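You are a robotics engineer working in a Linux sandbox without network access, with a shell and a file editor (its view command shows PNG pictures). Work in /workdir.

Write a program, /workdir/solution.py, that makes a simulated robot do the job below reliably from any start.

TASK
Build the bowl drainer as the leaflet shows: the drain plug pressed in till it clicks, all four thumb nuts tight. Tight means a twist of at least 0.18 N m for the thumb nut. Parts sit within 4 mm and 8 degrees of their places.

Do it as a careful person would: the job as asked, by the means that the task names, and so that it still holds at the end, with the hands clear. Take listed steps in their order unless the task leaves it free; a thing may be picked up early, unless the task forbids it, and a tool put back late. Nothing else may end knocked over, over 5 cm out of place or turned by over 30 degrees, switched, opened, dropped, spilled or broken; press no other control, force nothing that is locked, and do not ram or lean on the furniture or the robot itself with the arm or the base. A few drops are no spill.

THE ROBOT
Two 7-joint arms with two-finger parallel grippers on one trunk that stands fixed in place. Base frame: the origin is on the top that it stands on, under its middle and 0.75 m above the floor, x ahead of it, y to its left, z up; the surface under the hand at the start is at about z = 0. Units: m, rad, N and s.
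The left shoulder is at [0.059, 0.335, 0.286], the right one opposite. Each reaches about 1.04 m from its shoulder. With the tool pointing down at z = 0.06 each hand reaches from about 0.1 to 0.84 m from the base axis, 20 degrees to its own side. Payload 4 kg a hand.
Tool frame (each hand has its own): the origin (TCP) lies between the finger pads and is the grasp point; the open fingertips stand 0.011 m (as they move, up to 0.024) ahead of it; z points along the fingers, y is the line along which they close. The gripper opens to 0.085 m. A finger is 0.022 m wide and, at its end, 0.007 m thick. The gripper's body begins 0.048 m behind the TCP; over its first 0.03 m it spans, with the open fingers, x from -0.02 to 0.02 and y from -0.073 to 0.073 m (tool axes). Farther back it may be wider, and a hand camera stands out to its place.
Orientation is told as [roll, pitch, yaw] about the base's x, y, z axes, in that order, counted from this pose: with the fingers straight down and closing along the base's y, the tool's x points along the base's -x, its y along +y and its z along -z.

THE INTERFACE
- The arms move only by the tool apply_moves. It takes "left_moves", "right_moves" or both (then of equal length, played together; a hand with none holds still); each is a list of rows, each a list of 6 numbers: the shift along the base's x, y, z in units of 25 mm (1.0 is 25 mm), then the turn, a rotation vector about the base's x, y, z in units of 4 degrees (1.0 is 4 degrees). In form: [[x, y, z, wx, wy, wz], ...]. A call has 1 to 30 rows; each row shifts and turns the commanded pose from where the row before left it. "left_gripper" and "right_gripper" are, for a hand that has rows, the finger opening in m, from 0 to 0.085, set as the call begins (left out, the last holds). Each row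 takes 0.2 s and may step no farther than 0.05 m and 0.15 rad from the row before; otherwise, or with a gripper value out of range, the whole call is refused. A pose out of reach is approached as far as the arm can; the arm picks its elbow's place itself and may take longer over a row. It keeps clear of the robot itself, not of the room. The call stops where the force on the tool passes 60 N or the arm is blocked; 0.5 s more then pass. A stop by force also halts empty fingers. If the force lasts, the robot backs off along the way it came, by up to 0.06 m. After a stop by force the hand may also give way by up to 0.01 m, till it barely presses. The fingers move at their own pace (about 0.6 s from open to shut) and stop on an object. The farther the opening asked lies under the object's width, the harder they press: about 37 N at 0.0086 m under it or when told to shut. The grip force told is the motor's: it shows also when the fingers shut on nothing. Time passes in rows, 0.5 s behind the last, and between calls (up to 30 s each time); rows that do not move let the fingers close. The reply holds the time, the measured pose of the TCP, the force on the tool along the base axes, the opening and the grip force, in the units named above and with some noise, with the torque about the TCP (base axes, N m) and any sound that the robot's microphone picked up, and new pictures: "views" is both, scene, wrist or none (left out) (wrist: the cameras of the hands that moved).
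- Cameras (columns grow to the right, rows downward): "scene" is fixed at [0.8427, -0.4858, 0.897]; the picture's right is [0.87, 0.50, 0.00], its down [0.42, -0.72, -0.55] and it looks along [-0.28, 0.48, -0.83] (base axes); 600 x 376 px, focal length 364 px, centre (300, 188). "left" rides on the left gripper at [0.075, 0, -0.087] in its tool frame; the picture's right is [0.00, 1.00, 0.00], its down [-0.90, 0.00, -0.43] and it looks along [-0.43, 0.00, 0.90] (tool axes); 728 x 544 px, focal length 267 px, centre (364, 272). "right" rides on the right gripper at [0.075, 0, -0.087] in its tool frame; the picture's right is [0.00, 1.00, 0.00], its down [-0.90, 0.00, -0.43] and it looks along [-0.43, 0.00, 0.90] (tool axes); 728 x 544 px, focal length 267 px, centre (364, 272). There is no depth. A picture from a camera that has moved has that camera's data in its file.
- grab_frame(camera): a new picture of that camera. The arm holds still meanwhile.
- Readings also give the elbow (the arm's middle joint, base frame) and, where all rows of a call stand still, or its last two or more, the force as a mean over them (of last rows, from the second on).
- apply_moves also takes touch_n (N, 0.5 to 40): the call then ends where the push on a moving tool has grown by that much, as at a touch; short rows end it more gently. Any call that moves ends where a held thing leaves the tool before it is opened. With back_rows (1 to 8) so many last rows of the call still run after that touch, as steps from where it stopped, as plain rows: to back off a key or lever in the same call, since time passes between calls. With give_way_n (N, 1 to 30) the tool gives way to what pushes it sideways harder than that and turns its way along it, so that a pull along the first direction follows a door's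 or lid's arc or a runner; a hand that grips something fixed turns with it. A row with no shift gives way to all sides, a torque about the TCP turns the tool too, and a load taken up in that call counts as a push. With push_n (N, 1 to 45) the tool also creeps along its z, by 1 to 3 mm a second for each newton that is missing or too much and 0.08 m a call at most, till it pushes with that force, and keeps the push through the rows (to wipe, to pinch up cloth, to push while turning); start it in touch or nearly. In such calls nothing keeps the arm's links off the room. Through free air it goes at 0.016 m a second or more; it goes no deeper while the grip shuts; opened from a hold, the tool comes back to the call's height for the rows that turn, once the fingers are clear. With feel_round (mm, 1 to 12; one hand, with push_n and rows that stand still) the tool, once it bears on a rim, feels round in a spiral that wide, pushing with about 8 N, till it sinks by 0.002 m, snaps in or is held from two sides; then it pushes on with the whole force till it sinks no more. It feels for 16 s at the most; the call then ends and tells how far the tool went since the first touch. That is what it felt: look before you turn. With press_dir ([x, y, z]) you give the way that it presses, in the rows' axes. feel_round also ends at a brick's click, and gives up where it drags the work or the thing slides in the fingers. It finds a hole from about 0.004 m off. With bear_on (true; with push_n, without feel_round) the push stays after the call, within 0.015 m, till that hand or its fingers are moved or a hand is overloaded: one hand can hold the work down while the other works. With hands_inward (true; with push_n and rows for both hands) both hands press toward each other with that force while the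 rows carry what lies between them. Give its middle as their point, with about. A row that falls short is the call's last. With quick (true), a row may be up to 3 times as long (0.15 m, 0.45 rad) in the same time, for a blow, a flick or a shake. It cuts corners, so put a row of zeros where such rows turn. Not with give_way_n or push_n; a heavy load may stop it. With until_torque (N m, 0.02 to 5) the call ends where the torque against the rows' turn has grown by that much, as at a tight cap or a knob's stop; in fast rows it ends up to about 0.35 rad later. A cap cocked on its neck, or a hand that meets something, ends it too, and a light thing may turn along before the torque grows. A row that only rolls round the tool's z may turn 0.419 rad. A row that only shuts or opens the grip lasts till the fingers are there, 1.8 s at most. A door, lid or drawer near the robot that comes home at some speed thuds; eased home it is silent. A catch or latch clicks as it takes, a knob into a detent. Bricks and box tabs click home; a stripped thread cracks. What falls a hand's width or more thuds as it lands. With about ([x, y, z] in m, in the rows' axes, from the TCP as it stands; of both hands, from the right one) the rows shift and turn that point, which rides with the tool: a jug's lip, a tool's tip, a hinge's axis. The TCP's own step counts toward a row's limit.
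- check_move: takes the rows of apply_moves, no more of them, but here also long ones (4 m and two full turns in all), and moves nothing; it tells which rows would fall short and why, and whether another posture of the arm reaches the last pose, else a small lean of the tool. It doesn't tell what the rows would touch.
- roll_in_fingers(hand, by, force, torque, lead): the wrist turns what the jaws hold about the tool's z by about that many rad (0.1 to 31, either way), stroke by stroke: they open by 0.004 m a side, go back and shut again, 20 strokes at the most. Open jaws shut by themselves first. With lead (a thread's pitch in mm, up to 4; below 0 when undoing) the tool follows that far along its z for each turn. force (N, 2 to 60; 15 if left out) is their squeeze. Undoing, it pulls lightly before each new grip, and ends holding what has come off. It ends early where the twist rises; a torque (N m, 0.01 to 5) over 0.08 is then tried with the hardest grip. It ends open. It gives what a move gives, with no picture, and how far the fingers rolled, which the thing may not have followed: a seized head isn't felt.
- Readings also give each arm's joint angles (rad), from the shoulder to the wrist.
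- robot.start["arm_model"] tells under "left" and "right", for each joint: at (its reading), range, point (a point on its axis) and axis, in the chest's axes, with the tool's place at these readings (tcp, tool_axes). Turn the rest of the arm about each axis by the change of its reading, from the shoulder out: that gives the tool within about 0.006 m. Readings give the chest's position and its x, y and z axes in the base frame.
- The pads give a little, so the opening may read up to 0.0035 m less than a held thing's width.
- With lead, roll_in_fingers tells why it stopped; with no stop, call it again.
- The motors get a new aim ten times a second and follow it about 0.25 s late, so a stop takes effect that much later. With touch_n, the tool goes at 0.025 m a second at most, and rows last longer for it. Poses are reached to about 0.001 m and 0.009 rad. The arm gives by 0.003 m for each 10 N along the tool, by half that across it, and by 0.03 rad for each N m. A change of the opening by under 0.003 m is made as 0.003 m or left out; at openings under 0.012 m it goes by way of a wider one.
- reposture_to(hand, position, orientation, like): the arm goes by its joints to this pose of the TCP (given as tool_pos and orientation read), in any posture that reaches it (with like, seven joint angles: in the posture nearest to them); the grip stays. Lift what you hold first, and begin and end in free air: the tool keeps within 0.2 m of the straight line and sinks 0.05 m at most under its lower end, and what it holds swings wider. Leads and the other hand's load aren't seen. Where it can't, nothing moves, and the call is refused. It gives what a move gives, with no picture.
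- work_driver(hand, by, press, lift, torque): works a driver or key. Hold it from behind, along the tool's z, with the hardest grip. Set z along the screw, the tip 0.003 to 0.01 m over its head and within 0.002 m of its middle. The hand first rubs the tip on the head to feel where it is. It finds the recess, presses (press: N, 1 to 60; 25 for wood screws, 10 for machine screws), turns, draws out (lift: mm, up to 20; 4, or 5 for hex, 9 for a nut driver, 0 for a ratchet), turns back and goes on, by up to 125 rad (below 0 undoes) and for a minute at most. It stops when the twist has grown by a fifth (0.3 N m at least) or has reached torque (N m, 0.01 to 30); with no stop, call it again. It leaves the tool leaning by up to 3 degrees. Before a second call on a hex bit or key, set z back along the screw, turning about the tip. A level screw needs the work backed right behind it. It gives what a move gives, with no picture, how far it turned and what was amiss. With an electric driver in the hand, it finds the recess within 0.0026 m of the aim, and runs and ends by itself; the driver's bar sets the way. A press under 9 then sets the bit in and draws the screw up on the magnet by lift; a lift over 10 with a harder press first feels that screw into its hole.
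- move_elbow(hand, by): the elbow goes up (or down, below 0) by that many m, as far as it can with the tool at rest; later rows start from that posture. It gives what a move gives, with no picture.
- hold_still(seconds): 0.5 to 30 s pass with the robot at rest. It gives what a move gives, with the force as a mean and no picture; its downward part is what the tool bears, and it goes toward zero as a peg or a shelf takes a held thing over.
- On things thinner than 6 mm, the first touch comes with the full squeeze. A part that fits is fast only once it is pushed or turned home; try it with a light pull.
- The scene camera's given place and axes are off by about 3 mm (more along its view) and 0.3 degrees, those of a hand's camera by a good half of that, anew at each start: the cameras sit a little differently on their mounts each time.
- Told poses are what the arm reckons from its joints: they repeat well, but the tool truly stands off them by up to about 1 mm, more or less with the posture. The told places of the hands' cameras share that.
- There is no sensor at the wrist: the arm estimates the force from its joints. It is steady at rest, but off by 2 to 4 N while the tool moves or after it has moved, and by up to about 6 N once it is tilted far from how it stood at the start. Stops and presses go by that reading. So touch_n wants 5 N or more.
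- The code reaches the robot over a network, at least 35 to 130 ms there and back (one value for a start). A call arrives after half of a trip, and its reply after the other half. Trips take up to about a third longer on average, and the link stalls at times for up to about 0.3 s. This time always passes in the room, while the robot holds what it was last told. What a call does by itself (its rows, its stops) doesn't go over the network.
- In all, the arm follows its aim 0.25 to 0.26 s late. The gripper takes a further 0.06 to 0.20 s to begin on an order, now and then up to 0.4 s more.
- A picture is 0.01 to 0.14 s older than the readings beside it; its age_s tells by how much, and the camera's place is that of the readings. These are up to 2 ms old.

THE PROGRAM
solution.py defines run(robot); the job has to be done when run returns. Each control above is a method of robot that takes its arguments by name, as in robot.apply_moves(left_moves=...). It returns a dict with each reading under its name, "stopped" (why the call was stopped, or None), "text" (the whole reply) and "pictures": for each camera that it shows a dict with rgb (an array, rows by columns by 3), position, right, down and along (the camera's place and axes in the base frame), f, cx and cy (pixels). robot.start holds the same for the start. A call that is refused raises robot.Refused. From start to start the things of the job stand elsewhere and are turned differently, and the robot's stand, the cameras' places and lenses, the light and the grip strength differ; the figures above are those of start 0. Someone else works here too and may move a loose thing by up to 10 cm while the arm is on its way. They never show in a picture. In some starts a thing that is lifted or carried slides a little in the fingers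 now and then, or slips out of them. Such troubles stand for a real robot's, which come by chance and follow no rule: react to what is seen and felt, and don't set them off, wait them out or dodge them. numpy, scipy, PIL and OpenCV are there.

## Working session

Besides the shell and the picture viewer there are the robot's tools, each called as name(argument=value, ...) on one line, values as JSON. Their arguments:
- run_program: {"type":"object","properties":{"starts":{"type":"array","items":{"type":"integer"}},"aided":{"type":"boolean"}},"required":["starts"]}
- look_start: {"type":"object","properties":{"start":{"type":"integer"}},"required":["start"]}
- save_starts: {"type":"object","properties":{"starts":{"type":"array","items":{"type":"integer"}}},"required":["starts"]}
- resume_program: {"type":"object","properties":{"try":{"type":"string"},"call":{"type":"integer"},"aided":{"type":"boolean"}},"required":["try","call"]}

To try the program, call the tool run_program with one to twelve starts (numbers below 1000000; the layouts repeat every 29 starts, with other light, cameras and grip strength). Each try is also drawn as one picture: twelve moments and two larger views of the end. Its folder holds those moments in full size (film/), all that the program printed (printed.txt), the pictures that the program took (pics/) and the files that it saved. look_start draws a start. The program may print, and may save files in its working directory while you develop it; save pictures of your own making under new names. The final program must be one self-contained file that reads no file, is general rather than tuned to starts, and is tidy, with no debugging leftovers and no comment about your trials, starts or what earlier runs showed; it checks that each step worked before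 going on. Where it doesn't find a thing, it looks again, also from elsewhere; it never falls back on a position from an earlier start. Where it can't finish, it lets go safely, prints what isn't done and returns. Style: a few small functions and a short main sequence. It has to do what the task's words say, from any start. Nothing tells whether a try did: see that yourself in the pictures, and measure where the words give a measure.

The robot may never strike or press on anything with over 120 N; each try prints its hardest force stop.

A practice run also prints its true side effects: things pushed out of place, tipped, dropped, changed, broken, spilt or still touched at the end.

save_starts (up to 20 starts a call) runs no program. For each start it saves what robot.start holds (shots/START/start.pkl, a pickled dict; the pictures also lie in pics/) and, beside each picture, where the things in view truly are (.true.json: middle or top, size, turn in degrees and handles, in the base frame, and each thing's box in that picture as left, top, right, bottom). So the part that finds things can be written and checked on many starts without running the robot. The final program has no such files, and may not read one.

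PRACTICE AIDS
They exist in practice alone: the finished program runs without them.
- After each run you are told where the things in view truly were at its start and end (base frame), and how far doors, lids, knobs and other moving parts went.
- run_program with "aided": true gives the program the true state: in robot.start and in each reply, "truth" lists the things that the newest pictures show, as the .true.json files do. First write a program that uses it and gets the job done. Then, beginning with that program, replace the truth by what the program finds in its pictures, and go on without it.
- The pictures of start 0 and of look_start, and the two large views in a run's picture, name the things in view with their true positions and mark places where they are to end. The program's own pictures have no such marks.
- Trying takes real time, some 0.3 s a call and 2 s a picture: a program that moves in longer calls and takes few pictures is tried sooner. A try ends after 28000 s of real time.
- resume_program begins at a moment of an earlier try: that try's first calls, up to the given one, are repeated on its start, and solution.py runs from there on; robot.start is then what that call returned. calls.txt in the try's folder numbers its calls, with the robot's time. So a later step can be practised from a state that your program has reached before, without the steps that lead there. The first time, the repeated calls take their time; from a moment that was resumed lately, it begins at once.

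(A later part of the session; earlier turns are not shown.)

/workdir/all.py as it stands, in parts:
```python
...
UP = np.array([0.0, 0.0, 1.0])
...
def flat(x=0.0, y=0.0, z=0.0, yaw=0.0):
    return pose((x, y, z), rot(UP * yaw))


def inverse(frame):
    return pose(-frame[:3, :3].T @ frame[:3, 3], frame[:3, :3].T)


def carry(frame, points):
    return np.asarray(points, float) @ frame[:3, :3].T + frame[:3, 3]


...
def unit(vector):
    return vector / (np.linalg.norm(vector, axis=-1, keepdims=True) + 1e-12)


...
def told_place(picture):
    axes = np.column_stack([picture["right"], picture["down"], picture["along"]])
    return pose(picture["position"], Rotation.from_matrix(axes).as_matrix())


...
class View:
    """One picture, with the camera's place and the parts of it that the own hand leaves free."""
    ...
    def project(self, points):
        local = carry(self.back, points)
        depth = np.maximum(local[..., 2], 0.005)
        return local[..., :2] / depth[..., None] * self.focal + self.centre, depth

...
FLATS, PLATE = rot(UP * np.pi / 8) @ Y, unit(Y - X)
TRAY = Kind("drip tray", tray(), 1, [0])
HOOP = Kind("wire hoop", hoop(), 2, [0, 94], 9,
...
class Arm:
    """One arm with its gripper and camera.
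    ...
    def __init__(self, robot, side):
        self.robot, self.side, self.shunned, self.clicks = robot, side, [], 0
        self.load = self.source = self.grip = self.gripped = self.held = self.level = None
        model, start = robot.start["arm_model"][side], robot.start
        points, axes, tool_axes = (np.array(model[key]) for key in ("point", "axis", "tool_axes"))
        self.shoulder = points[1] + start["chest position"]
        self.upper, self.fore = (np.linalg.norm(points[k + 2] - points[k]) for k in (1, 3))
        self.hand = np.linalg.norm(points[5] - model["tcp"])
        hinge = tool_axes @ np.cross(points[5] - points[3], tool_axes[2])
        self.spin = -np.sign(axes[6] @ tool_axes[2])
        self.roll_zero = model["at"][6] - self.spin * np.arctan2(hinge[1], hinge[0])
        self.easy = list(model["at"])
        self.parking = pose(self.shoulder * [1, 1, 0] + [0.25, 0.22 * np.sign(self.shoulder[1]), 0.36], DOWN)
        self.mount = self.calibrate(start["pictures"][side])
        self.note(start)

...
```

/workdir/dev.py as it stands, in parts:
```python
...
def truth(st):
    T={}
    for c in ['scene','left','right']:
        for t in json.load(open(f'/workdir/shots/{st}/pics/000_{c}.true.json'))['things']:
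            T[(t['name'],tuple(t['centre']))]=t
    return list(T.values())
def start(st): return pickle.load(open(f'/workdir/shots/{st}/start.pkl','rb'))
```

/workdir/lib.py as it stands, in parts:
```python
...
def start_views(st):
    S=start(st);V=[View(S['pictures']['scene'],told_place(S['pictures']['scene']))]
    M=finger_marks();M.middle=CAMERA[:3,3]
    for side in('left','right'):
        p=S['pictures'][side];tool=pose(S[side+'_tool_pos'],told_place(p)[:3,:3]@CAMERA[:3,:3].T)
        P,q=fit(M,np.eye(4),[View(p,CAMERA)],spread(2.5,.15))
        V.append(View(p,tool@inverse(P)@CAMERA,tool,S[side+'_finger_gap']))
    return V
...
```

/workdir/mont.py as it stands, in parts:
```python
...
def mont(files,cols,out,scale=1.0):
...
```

View /workdir/v/a.png

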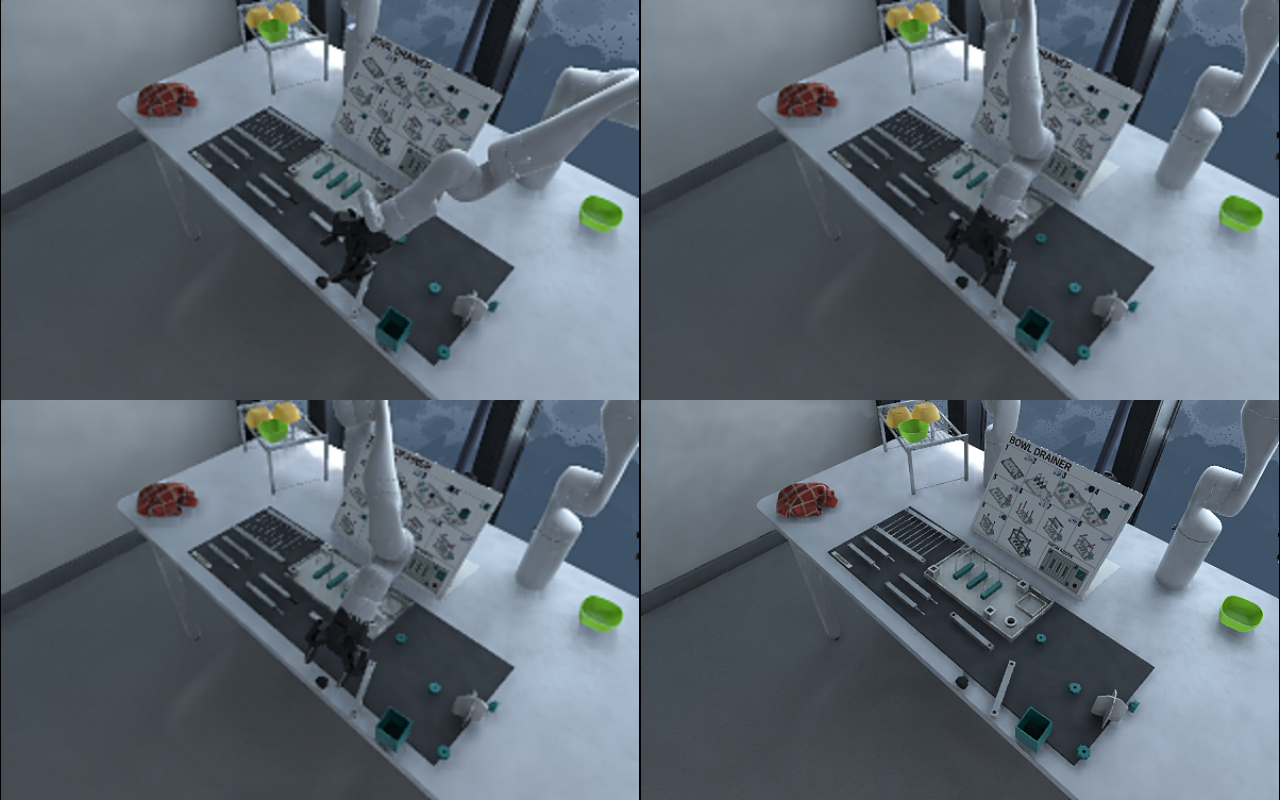

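View /workdir/runs/007_start4/film.png

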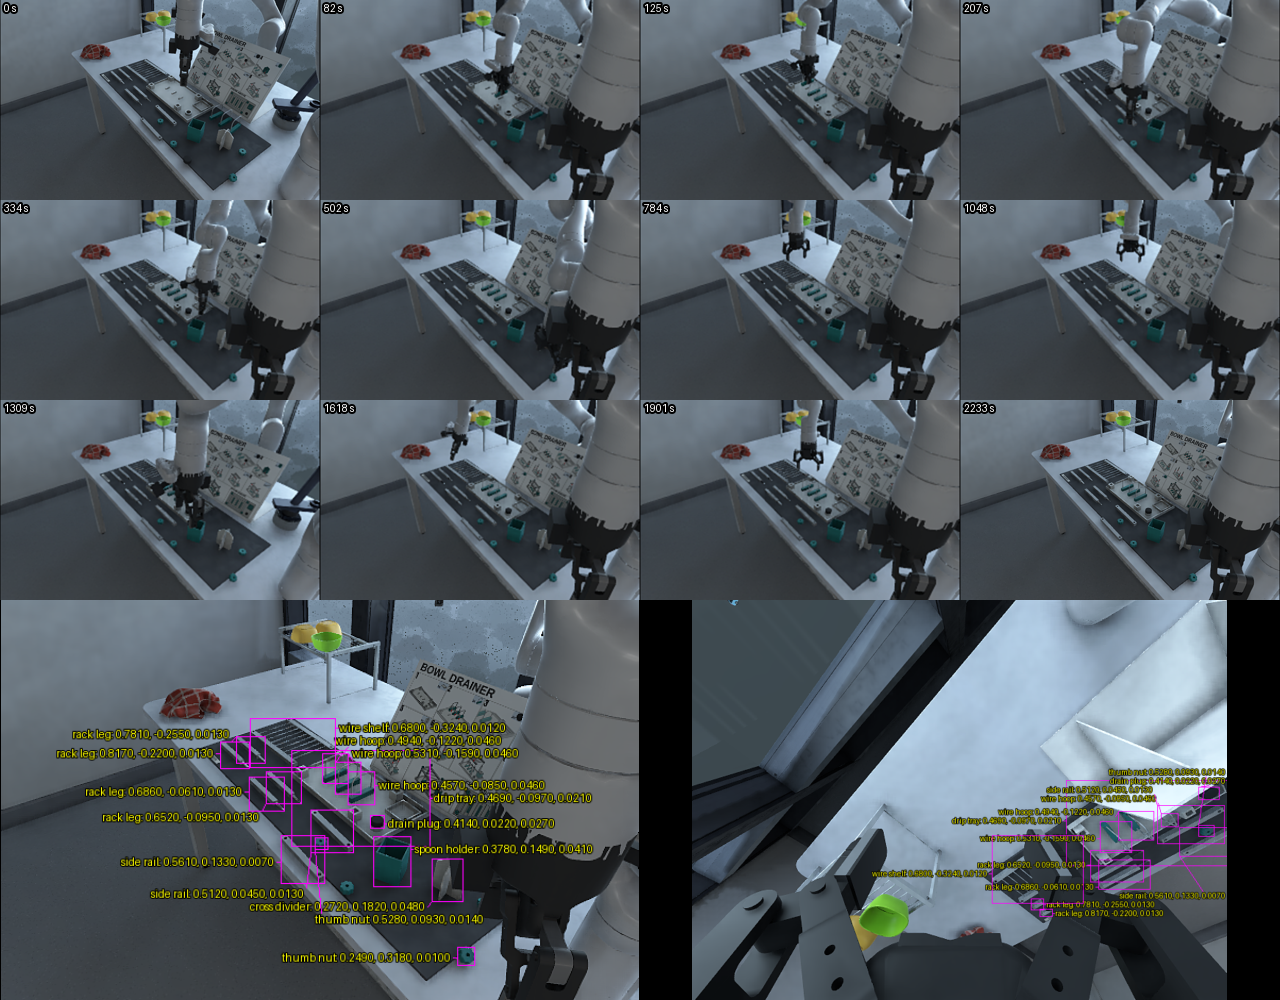

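```bash
cd /workdir && cat mont.py dev.py | head -60; python3 - <<'E'
from lib import *
S=start(0);m=S['arm_model']['right']
for k in m: print(k, np.round(m[k],3).tolist())
ims=[]
for st in range(29):
    S=start(st);p=S['pictures']['scene'];v=View(p,told_place(p))
    t=[t for t in truth(st) if t['name']=='drip tray'][0]
    mat=flat(*t['centre'][:2],0,np.radians(t['yaw']))@flat(0,-.06)
    im=(255*(p['rgb'][:,:,::-1]/255)**.7).astype('u1').copy()
    for poly in ([(-.2,.2,0),(.2,.2,0),(.2,.35,.265),(-.2,.35,.265)],):
        cv2.polylines(im,[v.project(carry(mat,poly))[0].round().astype(int)],True,(0,0,255),1)
    c=v.project(carry(mat,(0,.27,.13)))[0].astype(int);R=110
    im=cv2.copyMakeBorder(im,R,R,R,R,cv2.BORDER_CONSTANT)[c[1]:c[1]+2*R,c[0]:c[0]+2*R].copy()
    cv2.putText(im,str(st),(5,20),0,.7,(0,255,255),2);ims.append(im)
    print(st,np.round(mat[:2,3],3),t['yaw'],np.round(Arm.__new__(Arm) and np.array(S['arm_model']['right']['point'][1])+S['chest position'],3))
ims.append(ims[0]*0)
cv2.imwrite('v/a.png',np.vstack([np.hstack(ims[i*6:i*6+6]) for i in range(5)]))
E
```

```text
import sys,cv2,numpy as np
def mont(files,cols,out,scale=1.0):
    ims=[cv2.imread(f) if isinstance(f,str) else f for f in files]
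    ims=[cv2.resize(i,None,fx=scale,fy=scale,interpolation=cv2.INTER_AREA if scale<1 else cv2.INTER_CUBIC) for i in ims]
    h=max(i.shape[0] for i in ims);w=max(i.shape[1] for i in ims)
    rows=(len(ims)+cols-1)//cols
    M=np.zeros((rows*h,cols*w,3),np.uint8)
    for k,i in enumerate(ims):
        r,c=divmod(k,cols);M[r*h:r*h+i.shape[0],c*w:c*w+i.shape[1]]=i
    cv2.imwrite(out,M)
if __name__=='__main__':
    mont(sys.argv[4:],int(sys.argv[2]),sys.argv[1],float(sys.argv[3]))
import json,glob,cv2,numpy as np,pickle
def load_pic(path):
    d=json.load(open(path.replace('.png','.json')))
    d={k:(np.array(v,float) if isinstance(v,list) else v) for k,v in d.items()}
    d['rgb']=cv2.imread(path)[:,:,::-1].copy(); d['path']=path
    return d
def rectify(p,z,x0,x1,y0,y1,res,T=np.eye(4),grid=0.01):
    xs=np.arange(x0,x1,res);ys=np.arange(y1,y0,-res)
    X,Y=np.meshgrid(xs,ys);P=np.stack([X,Y,np.full_like(X,z)],-1)@T[:3,:3].T+T[:3,3]-p['position']
    d=P@p['along'];u=P@p['right']/d*p['f']+p['cx']-.5;v=P@p['down']/d*p['f']+p['cy']-.5
    im=cv2.remap(p['rgb'][:,:,::-1].copy(),u.astype('f4'),v.astype('f4'),cv2.INTER_CUBIC)
    if grid:
        for x in np.arange(np.ceil(x0/grid),x1/grid)*grid:
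            c=int(round((x-x0)/res));im[:8,c:c+1]=(0,0,255);cv2.putText(im,'%d'%round(x*1000),(c-8,20),0,0.33,(0,255,255))
        for y in np.arange(np.ceil(y0/grid),y1/grid)*grid:
            c=int(round((y1-y)/res));im[c:c+1,:8]=(0,0,255);cv2.putText(im,'%d'%round(y*1000),(10,c+4),0,0.33,(0,255,255))
    return im
def truth(st):
    T={}
    for c in ['scene','left','right']:
        for t in json.load(open(f'/workdir/shots/{st}/pics/000_{c}.true.json'))['things']:
            T[(t['name'],tuple(t['centre']))]=t
    return list(T.values())
def start(st): return pickle.load(open(f'/workdir/shots/{st}/start.pkl','rb'))
at [0.001, 0.388, -0.629, 1.66, 0.245, 1.172, 2.452]
range [[-3.054, 3.054], [-2.199, 2.199], [-3.054, 3.054], [0.035, 2.531], [-3.054, 3.054], [-2.042, 2.042], [-3.054, 3.054]]
point [[0.06, -0.33, -0.128], [0.06, -0.335, 0.0], [0.14, -0.342, 0.195], [0.216, -0.336, 0.391], [0.361, -0.209, 0.312], [0.436, -0.147, 0.27], [0.436, -0.146, 0.103]]
axis [[0.0, 0.0, 1.0], [-0.001, 1.0, 0.0], [-0.379, -0.0, -0.926], [-0.546, 0.808, 0.223], [-0.711, -0.587, 0.388], [-0.637, 0.771, -0.001], [-0.001, 0.0, 1.0]]Traceback (most recent call last):
  File "<stdin>", line 3, in <module>
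    return _wrapfunc(a, 'round', decimals=decimals, out=out)
    return _wrapit(obj, method, *args, **kwds)
    result = getattr(arr, method)(*args, **kwds)
numpy._core._exceptions._UFuncOutputCastingError: Cannot cast ufunc 'multiply' output from dtype('float64') to dtype('bool') with casting rule 'same_kind'
```

View /workdir/v/a.png

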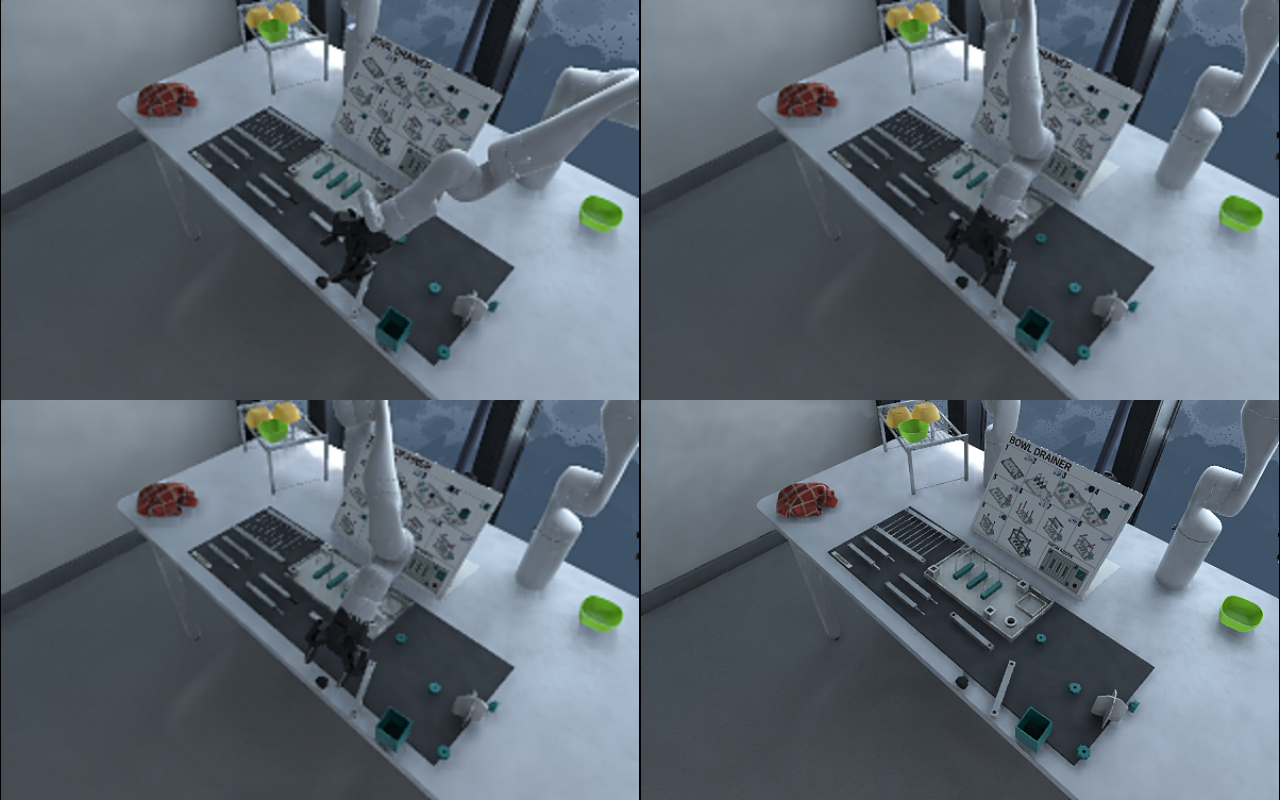

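```bash
cd /workdir && python3 - <<'E'
from lib import *
S=start(0);m=S['arm_model']['right']
print({k:m[k] for k in m if k not in('at','range','point','axis')})
ims=[]
for st in range(29):
    S=start(st);p=S['pictures']['scene'];v=View(p,told_place(p))
    t=[t for t in truth(st) if t['name']=='drip tray'][0]
    mat=flat(*t['centre'][:2],0,np.radians(t['yaw']))@flat(0,-.06)
    im=(255*(p['rgb'][:,:,::-1]/255)**.7).astype('u1').copy()
    for poly in ([(-.2,.2,0),(.2,.2,0),(.2,.35,.265),(-.2,.35,.265)],):
        cv2.polylines(im,[v.project(carry(mat,poly))[0].round().astype(int)],True,(0,0,255),1)
    c=v.project(carry(mat,(0,.27,.13)))[0].astype(int);R=115
    im=cv2.copyMakeBorder(im,R,R,R,R,cv2.BORDER_CONSTANT)[c[1]:c[1]+2*R,c[0]:c[0]+2*R].copy()
    cv2.putText(im,str(st),(5,20),0,.7,(0,255,255),2);ims.append(im)
    print(st,np.round(mat[:2,3],3),t['yaw'],(carry(inverse(mat),np.array(S['arm_model']['right']['point'][1])+S['chest position'])*1000).round(),(carry(inverse(mat),np.array(S['arm_model']['left']['point'][1])+S['chest position'])*1000).round())
ims.append(ims[0]*0)
cv2.imwrite('v/a.png',np.vstack([np.hstack(ims[i*6:i*6+6]) for i in range(5)]))
E
```

```text
{'slides': [False, False, False, False, False, False, False], 'tcp': [0.436, -0.1465, -0.039], 'tool_axes': [[-1.0, -0.001, -0.0011], [-0.001, 1.0, 0.0], [0.0011, 0.0, -1.0]]}
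0 [ 0.522 -0.   ] 90.0 [-335.  462.  286.] [335. 462. 286.]
1 [ 0.522 -0.   ] 90.0 [-335.  464.  286.] [335. 462. 286.]
2 [ 0.522 -0.05 ] 90.0 [-285.  463.  286.] [385. 462. 286.]
3 [ 0.581 -0.126] 135.0 [223. 508. 286.] [694.  42. 286.]
4 [ 0.51  -0.056] 135.0 [123. 518. 286.] [595.  42. 286.]
5 [ 0.522 -0.05 ] 90.0 [-285.  463.  286.] [385. 462. 286.]
6 [ 0.522 -0.   ] 90.0 [-334.  465.  286.] [335. 462. 286.]
7 [ 0.522 -0.   ] 90.0 [-335.  465.  286.] [335. 463. 286.]
8 [ 0.581 -0.126] 135.0 [225. 518. 286.] [693.  41. 286.]
9 [0.475 0.05 ] 91.0 [-378.  422.  286.] [292. 412. 286.]
10 [ 0.522 -0.   ] 90.0 [-335.  463.  286.] [335. 462. 286.]
11 [0.472 0.05 ] 90.0 [-385.  412.  286.] [285. 413. 286.]
12 [ 0.581 -0.126] 135.0 [222. 508. 286.] [693.  42. 286.]
13 [ 0.472 -0.05 ] 90.0 [-284.  415.  286.] [385. 411. 286.]
14 [ 0.581 -0.126] 135.0 [219. 515. 286.] [694.  42. 286.]
15 [ 0.581 -0.126] 135.0 [219. 515. 286.] [693.  42. 286.]
16 [ 0.581 -0.126] 135.0 [224. 519. 286.] [694.  42. 286.]
17 [ 0.581 -0.126] 135.0 [219. 513. 286.] [694.  42. 286.]
18 [ 0.522 -0.   ] 90.0 [-335.  464.  286.] [335. 463. 286.]
19 [ 0.472 -0.   ] 90.0 [-334.  415.  286.] [335. 413. 286.]
20 [ 0.524 -0.058] 90.0 [-277.  465.  286.] [393. 464. 286.]
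21 [0.472 0.05 ] 90.0 [-385.  412.  286.] [284. 416. 286.]
22 [ 0.522 -0.   ] 90.0 [-335.  463.  286.] [335. 463. 286.]
23 [ 0.51  -0.056] 135.0 [122. 517. 286.] [595.  42. 286.]
24 [ 0.51  -0.056] 135.0 [123. 518. 286.] [595.  42. 286.]
25 [ 0.581 -0.126] 135.0 [224. 519. 286.] [694.  42. 286.]
26 [ 0.474 -0.005] 90.0 [-330.  414.  286.] [340. 414. 286.]
27 [ 0.515 -0.056] 135.0 [127. 521. 286.] [598.  46. 286.]
28 [ 0.581 -0.126] 135.0 [219. 513. 286.] [694.  42. 286.]
```

View /workdir/v/a.png

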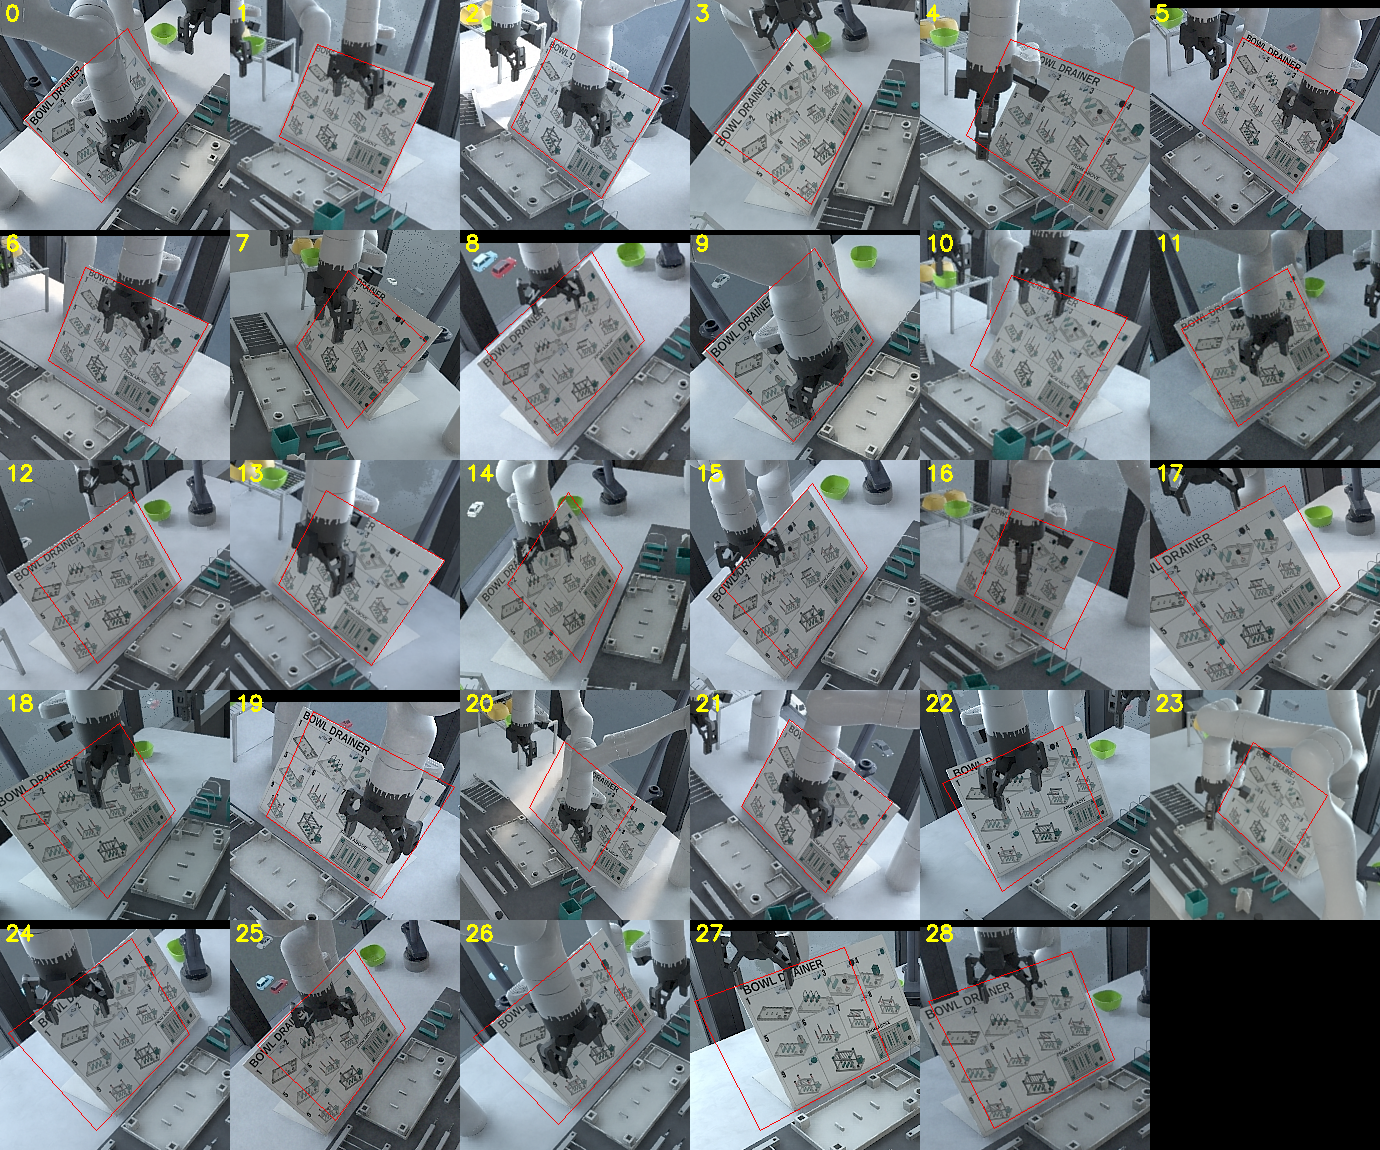

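```bash
cd /workdir && ls runs; grep -c -i "elbow" runs/*/printed.txt; grep -i -m6 "elbow\|joint" runs/00[1-5]*/printed.txt | cut -c1-330 | head -50; grep -n "repos\|short\|out of reach\|joint" runs/007_start4/printed.txt | cut -c1-260 | head -20; grep -n "leant\|repos\|short\|out of reach" runs/006*/printed.txt | cut -c1-260 | head
```

```text
003_start1
004_start1
005_start0
006_start0
006_start17
007_start4
007_start6
runs/003_start1/printed.txt:16
runs/004_start1/printed.txt:0
runs/005_start0/printed.txt:0
runs/006_start0/printed.txt:0
runs/006_start17/printed.txt:0
runs/007_start4/printed.txt:0
runs/007_start6/printed.txt:0
runs/003_start1/printed.txt:left_joint angles: [-0.028, 0.354, -0.686, 1.518, 0.227, 1.346, 2.463]
runs/003_start1/printed.txt:left_elbow: [0.202, 0.3412, 0.682]
runs/003_start1/printed.txt:right_joint angles: [-0.925, 0.517, -1.344, 1.62, 0.508, 1.41, 2.672]
runs/003_start1/printed.txt:right_elbow: [0.173, -0.498, 0.6549]
runs/003_start1/printed.txt:right joints allow a turn about the tool's z of: [6.283, -1.047]
runs/003_start1/printed.txt:left_joint angles: [0.276, 0.518, -0.333, 1.384, 0.171, 1.271, 1.124]
130:   short right
132:#58 t169.2 [0.0+1.9s] repos {'hand': 'right'}  
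318:#159 t869.5 [3.2+5.0s] apply {'right_moves': 9, 'right_gripper': 0.085, 'views': 'wrist'}  right hand out of reach, approached as far as the arm can: row 3 (row 3: joint 1 at its end (1 is at the shoulder); short by 0.026 m and 0.0 rad)
319:   short right
321:#161 t885.4 [0.0+12.2s] repos {'hand': 'right'}  
614:#314 t1977.6 [1.4+6.7s] apply {'right_moves': 15, 'right_gripper': 0.085, 'views': 'wrist'}  right hand out of reach, approached as far as the arm can: row 8 (row 8: joint 1 at its end (1 is at the shoulder); short by 0.029 m and 0.052 rad) | the right upp
615:   short right
616:#315 t1978.6 [0.0+1.8s] apply {'right_moves': 2}  right hand out of reach, approached as far as the arm can: row 2 (row 2: joint 1 at its end (1 is at the shoulder); short by 0.008 m and 0.0 rad) | hardest press of base, trunk or arm so far: 68 N | stops s
617:REFUSED reposture_to {'hand': 'right', 'position': [0.579212003160861, 0.029740652042499916, 0.12316271342600252], 'orientation': [0.0, 0.0, -2.6179938779914944], 'like': [-0.60703, 0.64909, -1.3069, 1.60518, 0.63478, 1.38282, -0.068282504004614]} it found
644:#328 t2074.3 [2.4+17.0s] apply {'right_moves': 14, 'right_gripper': 0.085, 'views': 'wrist'}  right hand out of reach, approached as far as the arm can: row 7 (row 7: joint 1 at its end (1 is at the shoulder); short by 0.01 m and 0.035 rad) | the right upp
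645:   short right
646:#329 t2075.3 [0.0+1.8s] apply {'right_moves': 2}  right hand out of reach, approached as far as the arm can: row 2 (row 2: joint 1 at its end (1 is at the shoulder); short by 0.006 m and 0.0 rad) | hardest press of base, trunk or arm so far: 68 N | stops s
647:REFUSED reposture_to {'hand': 'right', 'position': [0.5951576513868025, 0.01379500381655837, 0.12368875279055688], 'orientation': [0.0, 0.0, -2.0943951023931957], 'like': [-0.60703, 0.64909, -1.3069, 1.60518, 0.63478, 1.38282, 0.48995818012468906]} it foun
runs/006_start0/printed.txt:255:#125 t349.7 [0.0+20.8s] apply {'right_moves': 3, 'push_n': 15, 'feel_round': 4} stopped in row 3 (right hand): the arm was blocked (hand on something outside); the commanded pose is now the measured one right joints allow a turn
runs/006_start0/printed.txt:257:#126 t351.4 [0.0+6.2s] apply {'right_moves': 6, 'push_n': 20} stopped in row 6 (right hand): the arm was blocked (hand on something outside); the commanded pose is now the measured one right joints allow a turn about the tool's 
runs/006_start0/printed.txt:265:#130 t358.5 [0.0+9.9s] apply {'right_moves': 12, 'touch_n': 7}  right joints allow a turn about the tool's z of: [2.443, -3.491] | the right wrist leant on something, up to 14 N | hardest press of base, trunk or arm so far: 69 N
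runs/006_start0/printed.txt:267:#131 t360.1 [0.0+7.1s] apply {'right_moves': 6, 'push_n': 20} stopped in row 6 (right hand): the arm was blocked (hand on something outside); the commanded pose is now the measured one right joints allow a turn about the tool's 
runs/006_start0/printed.txt:281:#137 t372.9 [0.0+19.5s] apply {'right_moves': 3, 'push_n': 15, 'feel_round': 4} stopped in row 3 (right hand): the arm was blocked (hand on something outside); the commanded pose is now the measured one right joints allow a turn
runs/006_start0/printed.txt:283:#138 t374.5 [0.0+5.2s] apply {'right_moves': 6, 'push_n': 20} stopped in row 6 (right hand): the arm was blocked (hand on something outside); the commanded pose is now the measured one right joints allow a turn about the tool's 
runs/006_start0/printed.txt:285:#139 t375.7 [0.0+3.1s] apply {'right_moves': 3}  right joints allow a turn about the tool's z of: [2.443, -3.491] | the right wrist leant on something, up to 20 N | hardest press of base, trunk or arm so far: 69 N | stops so far
```

```bash
cd /workdir && grep -E "right_(joint|elbow|tool_pos|orient)" runs/003_start1/printed.txt | head -40; sed -n 122,134p runs/007_start4/printed.txt | cut -c1-300;  sed -n 617p runs/007_start4/printed.txt; python3 - <<'E'
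from lib import *
for st in range(29):
    S=start(st)
    class R: start=S
    out=[]
    for side in('left','right'):
        m=S['arm_model'][side];P=np.array(m['point'])+S['chest position'];sh,el,wr=P[1],P[3],P[5]
        way=unit(wr-sh);e=unit(el-sh-way*((el-sh)@way));up=unit(UP-way*way[2])
        out.append('%s sw %4.0f d %.2f q %s'%(side[0],np.degrees(np.arctan2(np.cross(up,e)@way,up@e)),np.linalg.norm(wr-sh),np.round(m['at'],2).tolist()))
    print(st,*out)
E
```

```text
right_tool_pos: [0.4494, -0.3501, 0.3002]
right_orientation: [0.003, -0.005, 0.002]
right_joint angles: [-0.925, 0.517, -1.344, 1.62, 0.508, 1.41, 2.672]
right_elbow: [0.173, -0.498, 0.6549]
right_tool_pos: [0.4498, -0.3501, 0.3]
right_orientation: [0.0, -0.002, 0.0]
right_joint angles: [-0.918, 0.518, -1.339, 1.616, 0.51, 1.415, 2.669]
right_elbow: [0.1748, -0.4969, 0.6551]
right_tool_pos: [0.4498, -0.3501, 0.3]
right_orientation: [0.0, -0.002, 0.0]
right_joint angles: [-0.918, 0.518, -1.339, 1.616, 0.51, 1.415, 2.669]
right_elbow: [0.1748, -0.4969, 0.6551]
right_tool_pos: [0.4498, -0.3501, 0.3001]
right_orientation: [0.0, -0.002, 0.0]
right_joint angles: [-0.918, 0.517, -1.339, 1.616, 0.51, 1.415, 2.669]
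right_elbow: [0.1748, -0.4969, 0.6551]
right_tool_pos: [0.4498, -0.35, 0.3]
right_orientation: [0.0, -0.002, 0.0]
right_joint angles: [-0.918, 0.518, -1.339, 1.616, 0.51, 1.415, 2.669]
right_elbow: [0.175, -0.4968, 0.6541]
right_tool_pos: [0.4498, -0.3502, 0.3]
right_orientation: [0.0, -0.002, 0.0]
right_joint angles: [-0.918, 0.518, -1.339, 1.616, 0.51, 1.415, 2.669]
right_elbow: [0.1749, -0.4972, 0.6551]
right_tool_pos: [0.4498, -0.3501, 0.3001]
right_orientation: [0.0, -0.002, 0.0]
right_joint angles: [-0.918, 0.517, -1.339, 1.616, 0.51, 1.415, 2.669]
right_elbow: [0.1749, -0.4972, 0.6551]
right_tool_pos: [0.4498, -0.3501, 0.3]
right_orientation: [0.002, -0.002, 0.0]
right_joint angles: [-0.918, 0.518, -1.339, 1.616, 0.51, 1.415, 2.669]
right_elbow: [0.1751, -0.4969, 0.6539]
#53 t159.8 [0.0+2.3s] apply {'right_moves': 2, 'touch_n': 7}  
   lowered d[ 0.2  0.3 -0.2] r[ 0.3 -0.   0.2] F [-0.6  0.7  5.8] M [-140.   50.   90.] gap 0.0 j7 -1.44
#54 t162.4 [0.0+8.1s] apply {'right_moves': 10, 'push_n': 42}  
   pressed d[ 0.5  0.6 -0.4] r[ 0.3 -0.2  0.3] F [-8.1 -6.8 40.8] M [-300.  280.  110.] gap 0.0 j7 -1.44
#55 t163.6 [0.0+3.7s] apply {'right_moves': 3}  
Once more, as the drain plug does not click.
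===== drain plug real 399 call 55
#56 t165.6 [0.1+3.4s] apply {'right_moves': 7, 'right_gripper': 0.085, 'views': 'wrist'}  
   short right
#57 t166.6 [0.0+0.9s] apply {'right_moves': 2}  
#58 t169.2 [0.0+1.9s] repos {'hand': 'right'}  
#59 t170.4 [0.0+2.4s] apply {'right_moves': 3, 'views': 'wrist'}  
   find drain plug []
REFUSED reposture_to {'hand': 'right', 'position': [0.579212003160861, 0.029740652042499916, 0.12316271342600252], 'orientation': [0.0, 0.0, -2.6179938779914944], 'like': [-0.60703, 0.64909, -1.3069, 1.60518, 0.63478, 1.38282, -0.068282504004614]} it found no way there; nothing moved
0 l sw  -11 d 0.53 q [-0.1, 0.25, -0.62, 1.56, 0.14, 1.38, 2.61] r sw   16 d 0.50 q [0.0, 0.39, -0.63, 1.66, 0.25, 1.17, 2.45]
1 l sw  -16 d 0.54 q [-0.03, 0.35, -0.69, 1.52, 0.23, 1.35, 2.46] r sw   40 d 0.53 q [-0.51, 0.61, -1.2, 1.53, 0.57, 1.4, 2.41]
2 l sw  -17 d 0.51 q [0.0, 0.4, -0.65, 1.62, 0.25, 1.21, 2.43] r sw   18 d 0.50 q [-0.19, 0.36, -0.81, 1.67, 0.28, 1.23, 2.46]
3 l sw  -15 d 0.56 q [0.18, 0.42, -0.54, 1.43, 0.21, 1.35, 2.41] r sw   47 d 0.49 q [2.09, -0.53, 1.28, 1.73, 0.51, 1.57, 2.29]
4 l sw  -16 d 0.52 q [0.01, 0.37, -0.64, 1.57, 0.23, 1.27, 2.46] r sw   44 d 0.51 q [-0.61, 0.65, -1.31, 1.61, 0.63, 1.38, 2.37]
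5 l sw  -15 d 0.54 q [-0.08, 0.31, -0.7, 1.51, 0.2, 1.39, 2.51] r sw   16 d 0.53 q [-0.15, 0.32, -0.77, 1.54, 0.22, 1.38, 2.5]
6 l sw  -13 d 0.56 q [0.08, 0.33, -0.56, 1.42, 0.18, 1.44, 2.5] r sw   38 d 0.56 q [-0.57, 0.53, -1.24, 1.41, 0.49, 1.54, 2.51]
7 l sw  -14 d 0.54 q [-0.1, 0.29, -0.68, 1.52, 0.18, 1.4, 2.55] r sw   22 d 0.53 q [-0.55, 0.3, -1.16, 1.55, 0.27, 1.47, 2.53]
8 l sw  -13 d 0.67 q [0.39, 0.62, -0.29, 0.86, 0.17, 1.67, 2.53] r sw   49 d 0.51 q [-0.98, 0.6, -1.61, 1.62, 0.6, 1.55, 2.5]
9 l sw  -33 d 0.57 q [-0.5, 0.56, -1.0, 1.38, 0.47, 1.44, 2.67] r sw   15 d 0.52 q [-0.0, 0.36, -0.63, 1.59, 0.22, 1.26, 2.48]
10 l sw  -16 d 0.56 q [-0.04, 0.32, -0.68, 1.43, 0.2, 1.46, 2.5] r sw   19 d 0.53 q [-0.26, 0.32, -0.89, 1.56, 0.25, 1.38, 2.49]
11 l sw  -13 d 0.50 q [-0.23, 0.37, -0.54, 1.65, 0.2, 1.17, 2.79] r sw   17 d 0.53 q [-0.0, 0.38, -0.69, 1.52, 0.24, 1.33, 2.44]
12 l sw  -12 d 0.54 q [0.32, 0.47, -0.4, 1.49, 0.19, 1.21, 2.4] r sw   49 d 0.46 q [1.94, -0.56, 1.18, 1.81, 0.51, 1.56, 2.31]
13 l sw  -11 d 0.57 q [0.25, 0.38, -0.42, 1.39, 0.16, 1.4, 2.47] r sw   48 d 0.53 q [-0.68, 0.65, -1.42, 1.55, 0.64, 1.5, 2.38]
14 l sw  -22 d 0.64 q [0.26, 0.67, -0.54, 1.05, 0.33, 1.51, 2.41] r sw  -32 d 0.55 q [0.52, 0.5, 1.12, 1.48, -0.45, 1.44, -2.53]
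15 l sw  -10 d 0.59 q [0.34, 0.39, -0.35, 1.3, 0.13, 1.47, 2.47] r sw  -28 d 0.52 q [0.52, 0.43, 1.11, 1.6, -0.39, 1.35, -2.5]
16 l sw  -13 d 0.57 q [0.14, 0.35, -0.53, 1.39, 0.18, 1.45, 2.48] r sw   50 d 0.52 q [-0.78, 0.66, -1.51, 1.59, 0.65, 1.51, 2.39]
17 l sw  -19 d 0.64 q [0.24, 0.61, -0.49, 1.06, 0.27, 1.54, 2.48] r sw  -31 d 0.54 q [0.77, 0.39, 1.31, 1.52, -0.38, 1.51, -2.6]
18 l sw  -11 d 0.52 q [-0.18, 0.23, -0.67, 1.56, 0.14, 1.4, 2.63] r sw   20 d 0.52 q [-0.39, 0.3, -1.0, 1.56, 0.26, 1.42, 2.51]
19 l sw  -16 d 0.51 q [-0.21, 0.3, -0.78, 1.63, 0.22, 1.3, 2.54] r sw   47 d 0.53 q [-0.62, 0.65, -1.38, 1.53, 0.64, 1.49, 2.36]
20 l sw  -15 d 0.50 q [-0.0, 0.38, -0.61, 1.68, 0.23, 1.16, 2.47] r sw   17 d 0.55 q [-0.17, 0.3, -0.79, 1.46, 0.21, 1.47, 2.52]
21 l sw  -43 d 0.51 q [-0.7, 0.52, -1.57, 1.61, 0.52, 1.53, 2.25] r sw   17 d 0.55 q [-0.05, 0.34, -0.71, 1.48, 0.22, 1.41, 2.48]
22 l sw  -10 d 0.53 q [-0.22, 0.2, -0.69, 1.54, 0.13, 1.45, 2.67] r sw   14 d 0.53 q [-0.12, 0.29, -0.7, 1.53, 0.19, 1.39, 2.55]
23 l sw  -14 d 0.56 q [0.04, 0.32, -0.59, 1.43, 0.18, 1.45, 2.51] r sw   21 d 0.48 q [-0.38, 0.35, -0.98, 1.73, 0.31, 1.22, 2.46]
24 l sw  -15 d 0.52 q [-0.05, 0.34, -0.66, 1.58, 0.21, 1.3, 2.49] r sw   36 d 0.56 q [-0.6, 0.49, -1.22, 1.4, 0.46, 1.56, 2.56]
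25 l sw  -16 d 0.56 q [0.14, 0.4, -0.58, 1.42, 0.22, 1.39, 2.42] r sw   39 d 0.52 q [-0.76, 0.59, -1.22, 1.59, 0.56, 1.37, 2.62]
26 l sw  -18 d 0.51 q [-0.02, 0.41, -0.69, 1.63, 0.27, 1.2, 2.41] r sw   17 d 0.56 q [-0.1, 0.33, -0.76, 1.42, 0.22, 1.49, 2.49]
27 l sw  -12 d 0.54 q [-0.02, 0.28, -0.59, 1.49, 0.16, 1.42, 2.56] r sw   42 d 0.54 q [-0.69, 0.56, -1.37, 1.49, 0.55, 1.53, 2.47]
28 l sw  -13 d 0.54 q [0.11, 0.37, -0.53, 1.51, 0.19, 1.31, 2.48] r sw  -40 d 0.48 q [0.86, 0.53, 1.44, 1.75, -0.54, 1.35, -2.45]
```

```bash
cd /workdir && python3 - <<'E'
from lib import *
import glob
fs=sorted(glob.glob('runs/007_start6/pics/*.png'))[:11]+sorted(glob.glob('runs/007_start4/pics/*.png'))[:11]
ims=[(255*(cv2.resize(cv2.imread(f),(364,272),interpolation=cv2.INTER_AREA)/255)**.7).astype('u1') for f in fs]
for im,f in zip(ims,fs): cv2.putText(im,f.split('/')[-1][:-4],(5,20),0,.6,(0,255,255),2)
mont(ims[:11]+[ims[0]*0]+ims[11:],4,'v/a.png')
E
```

```text
(no output)
```

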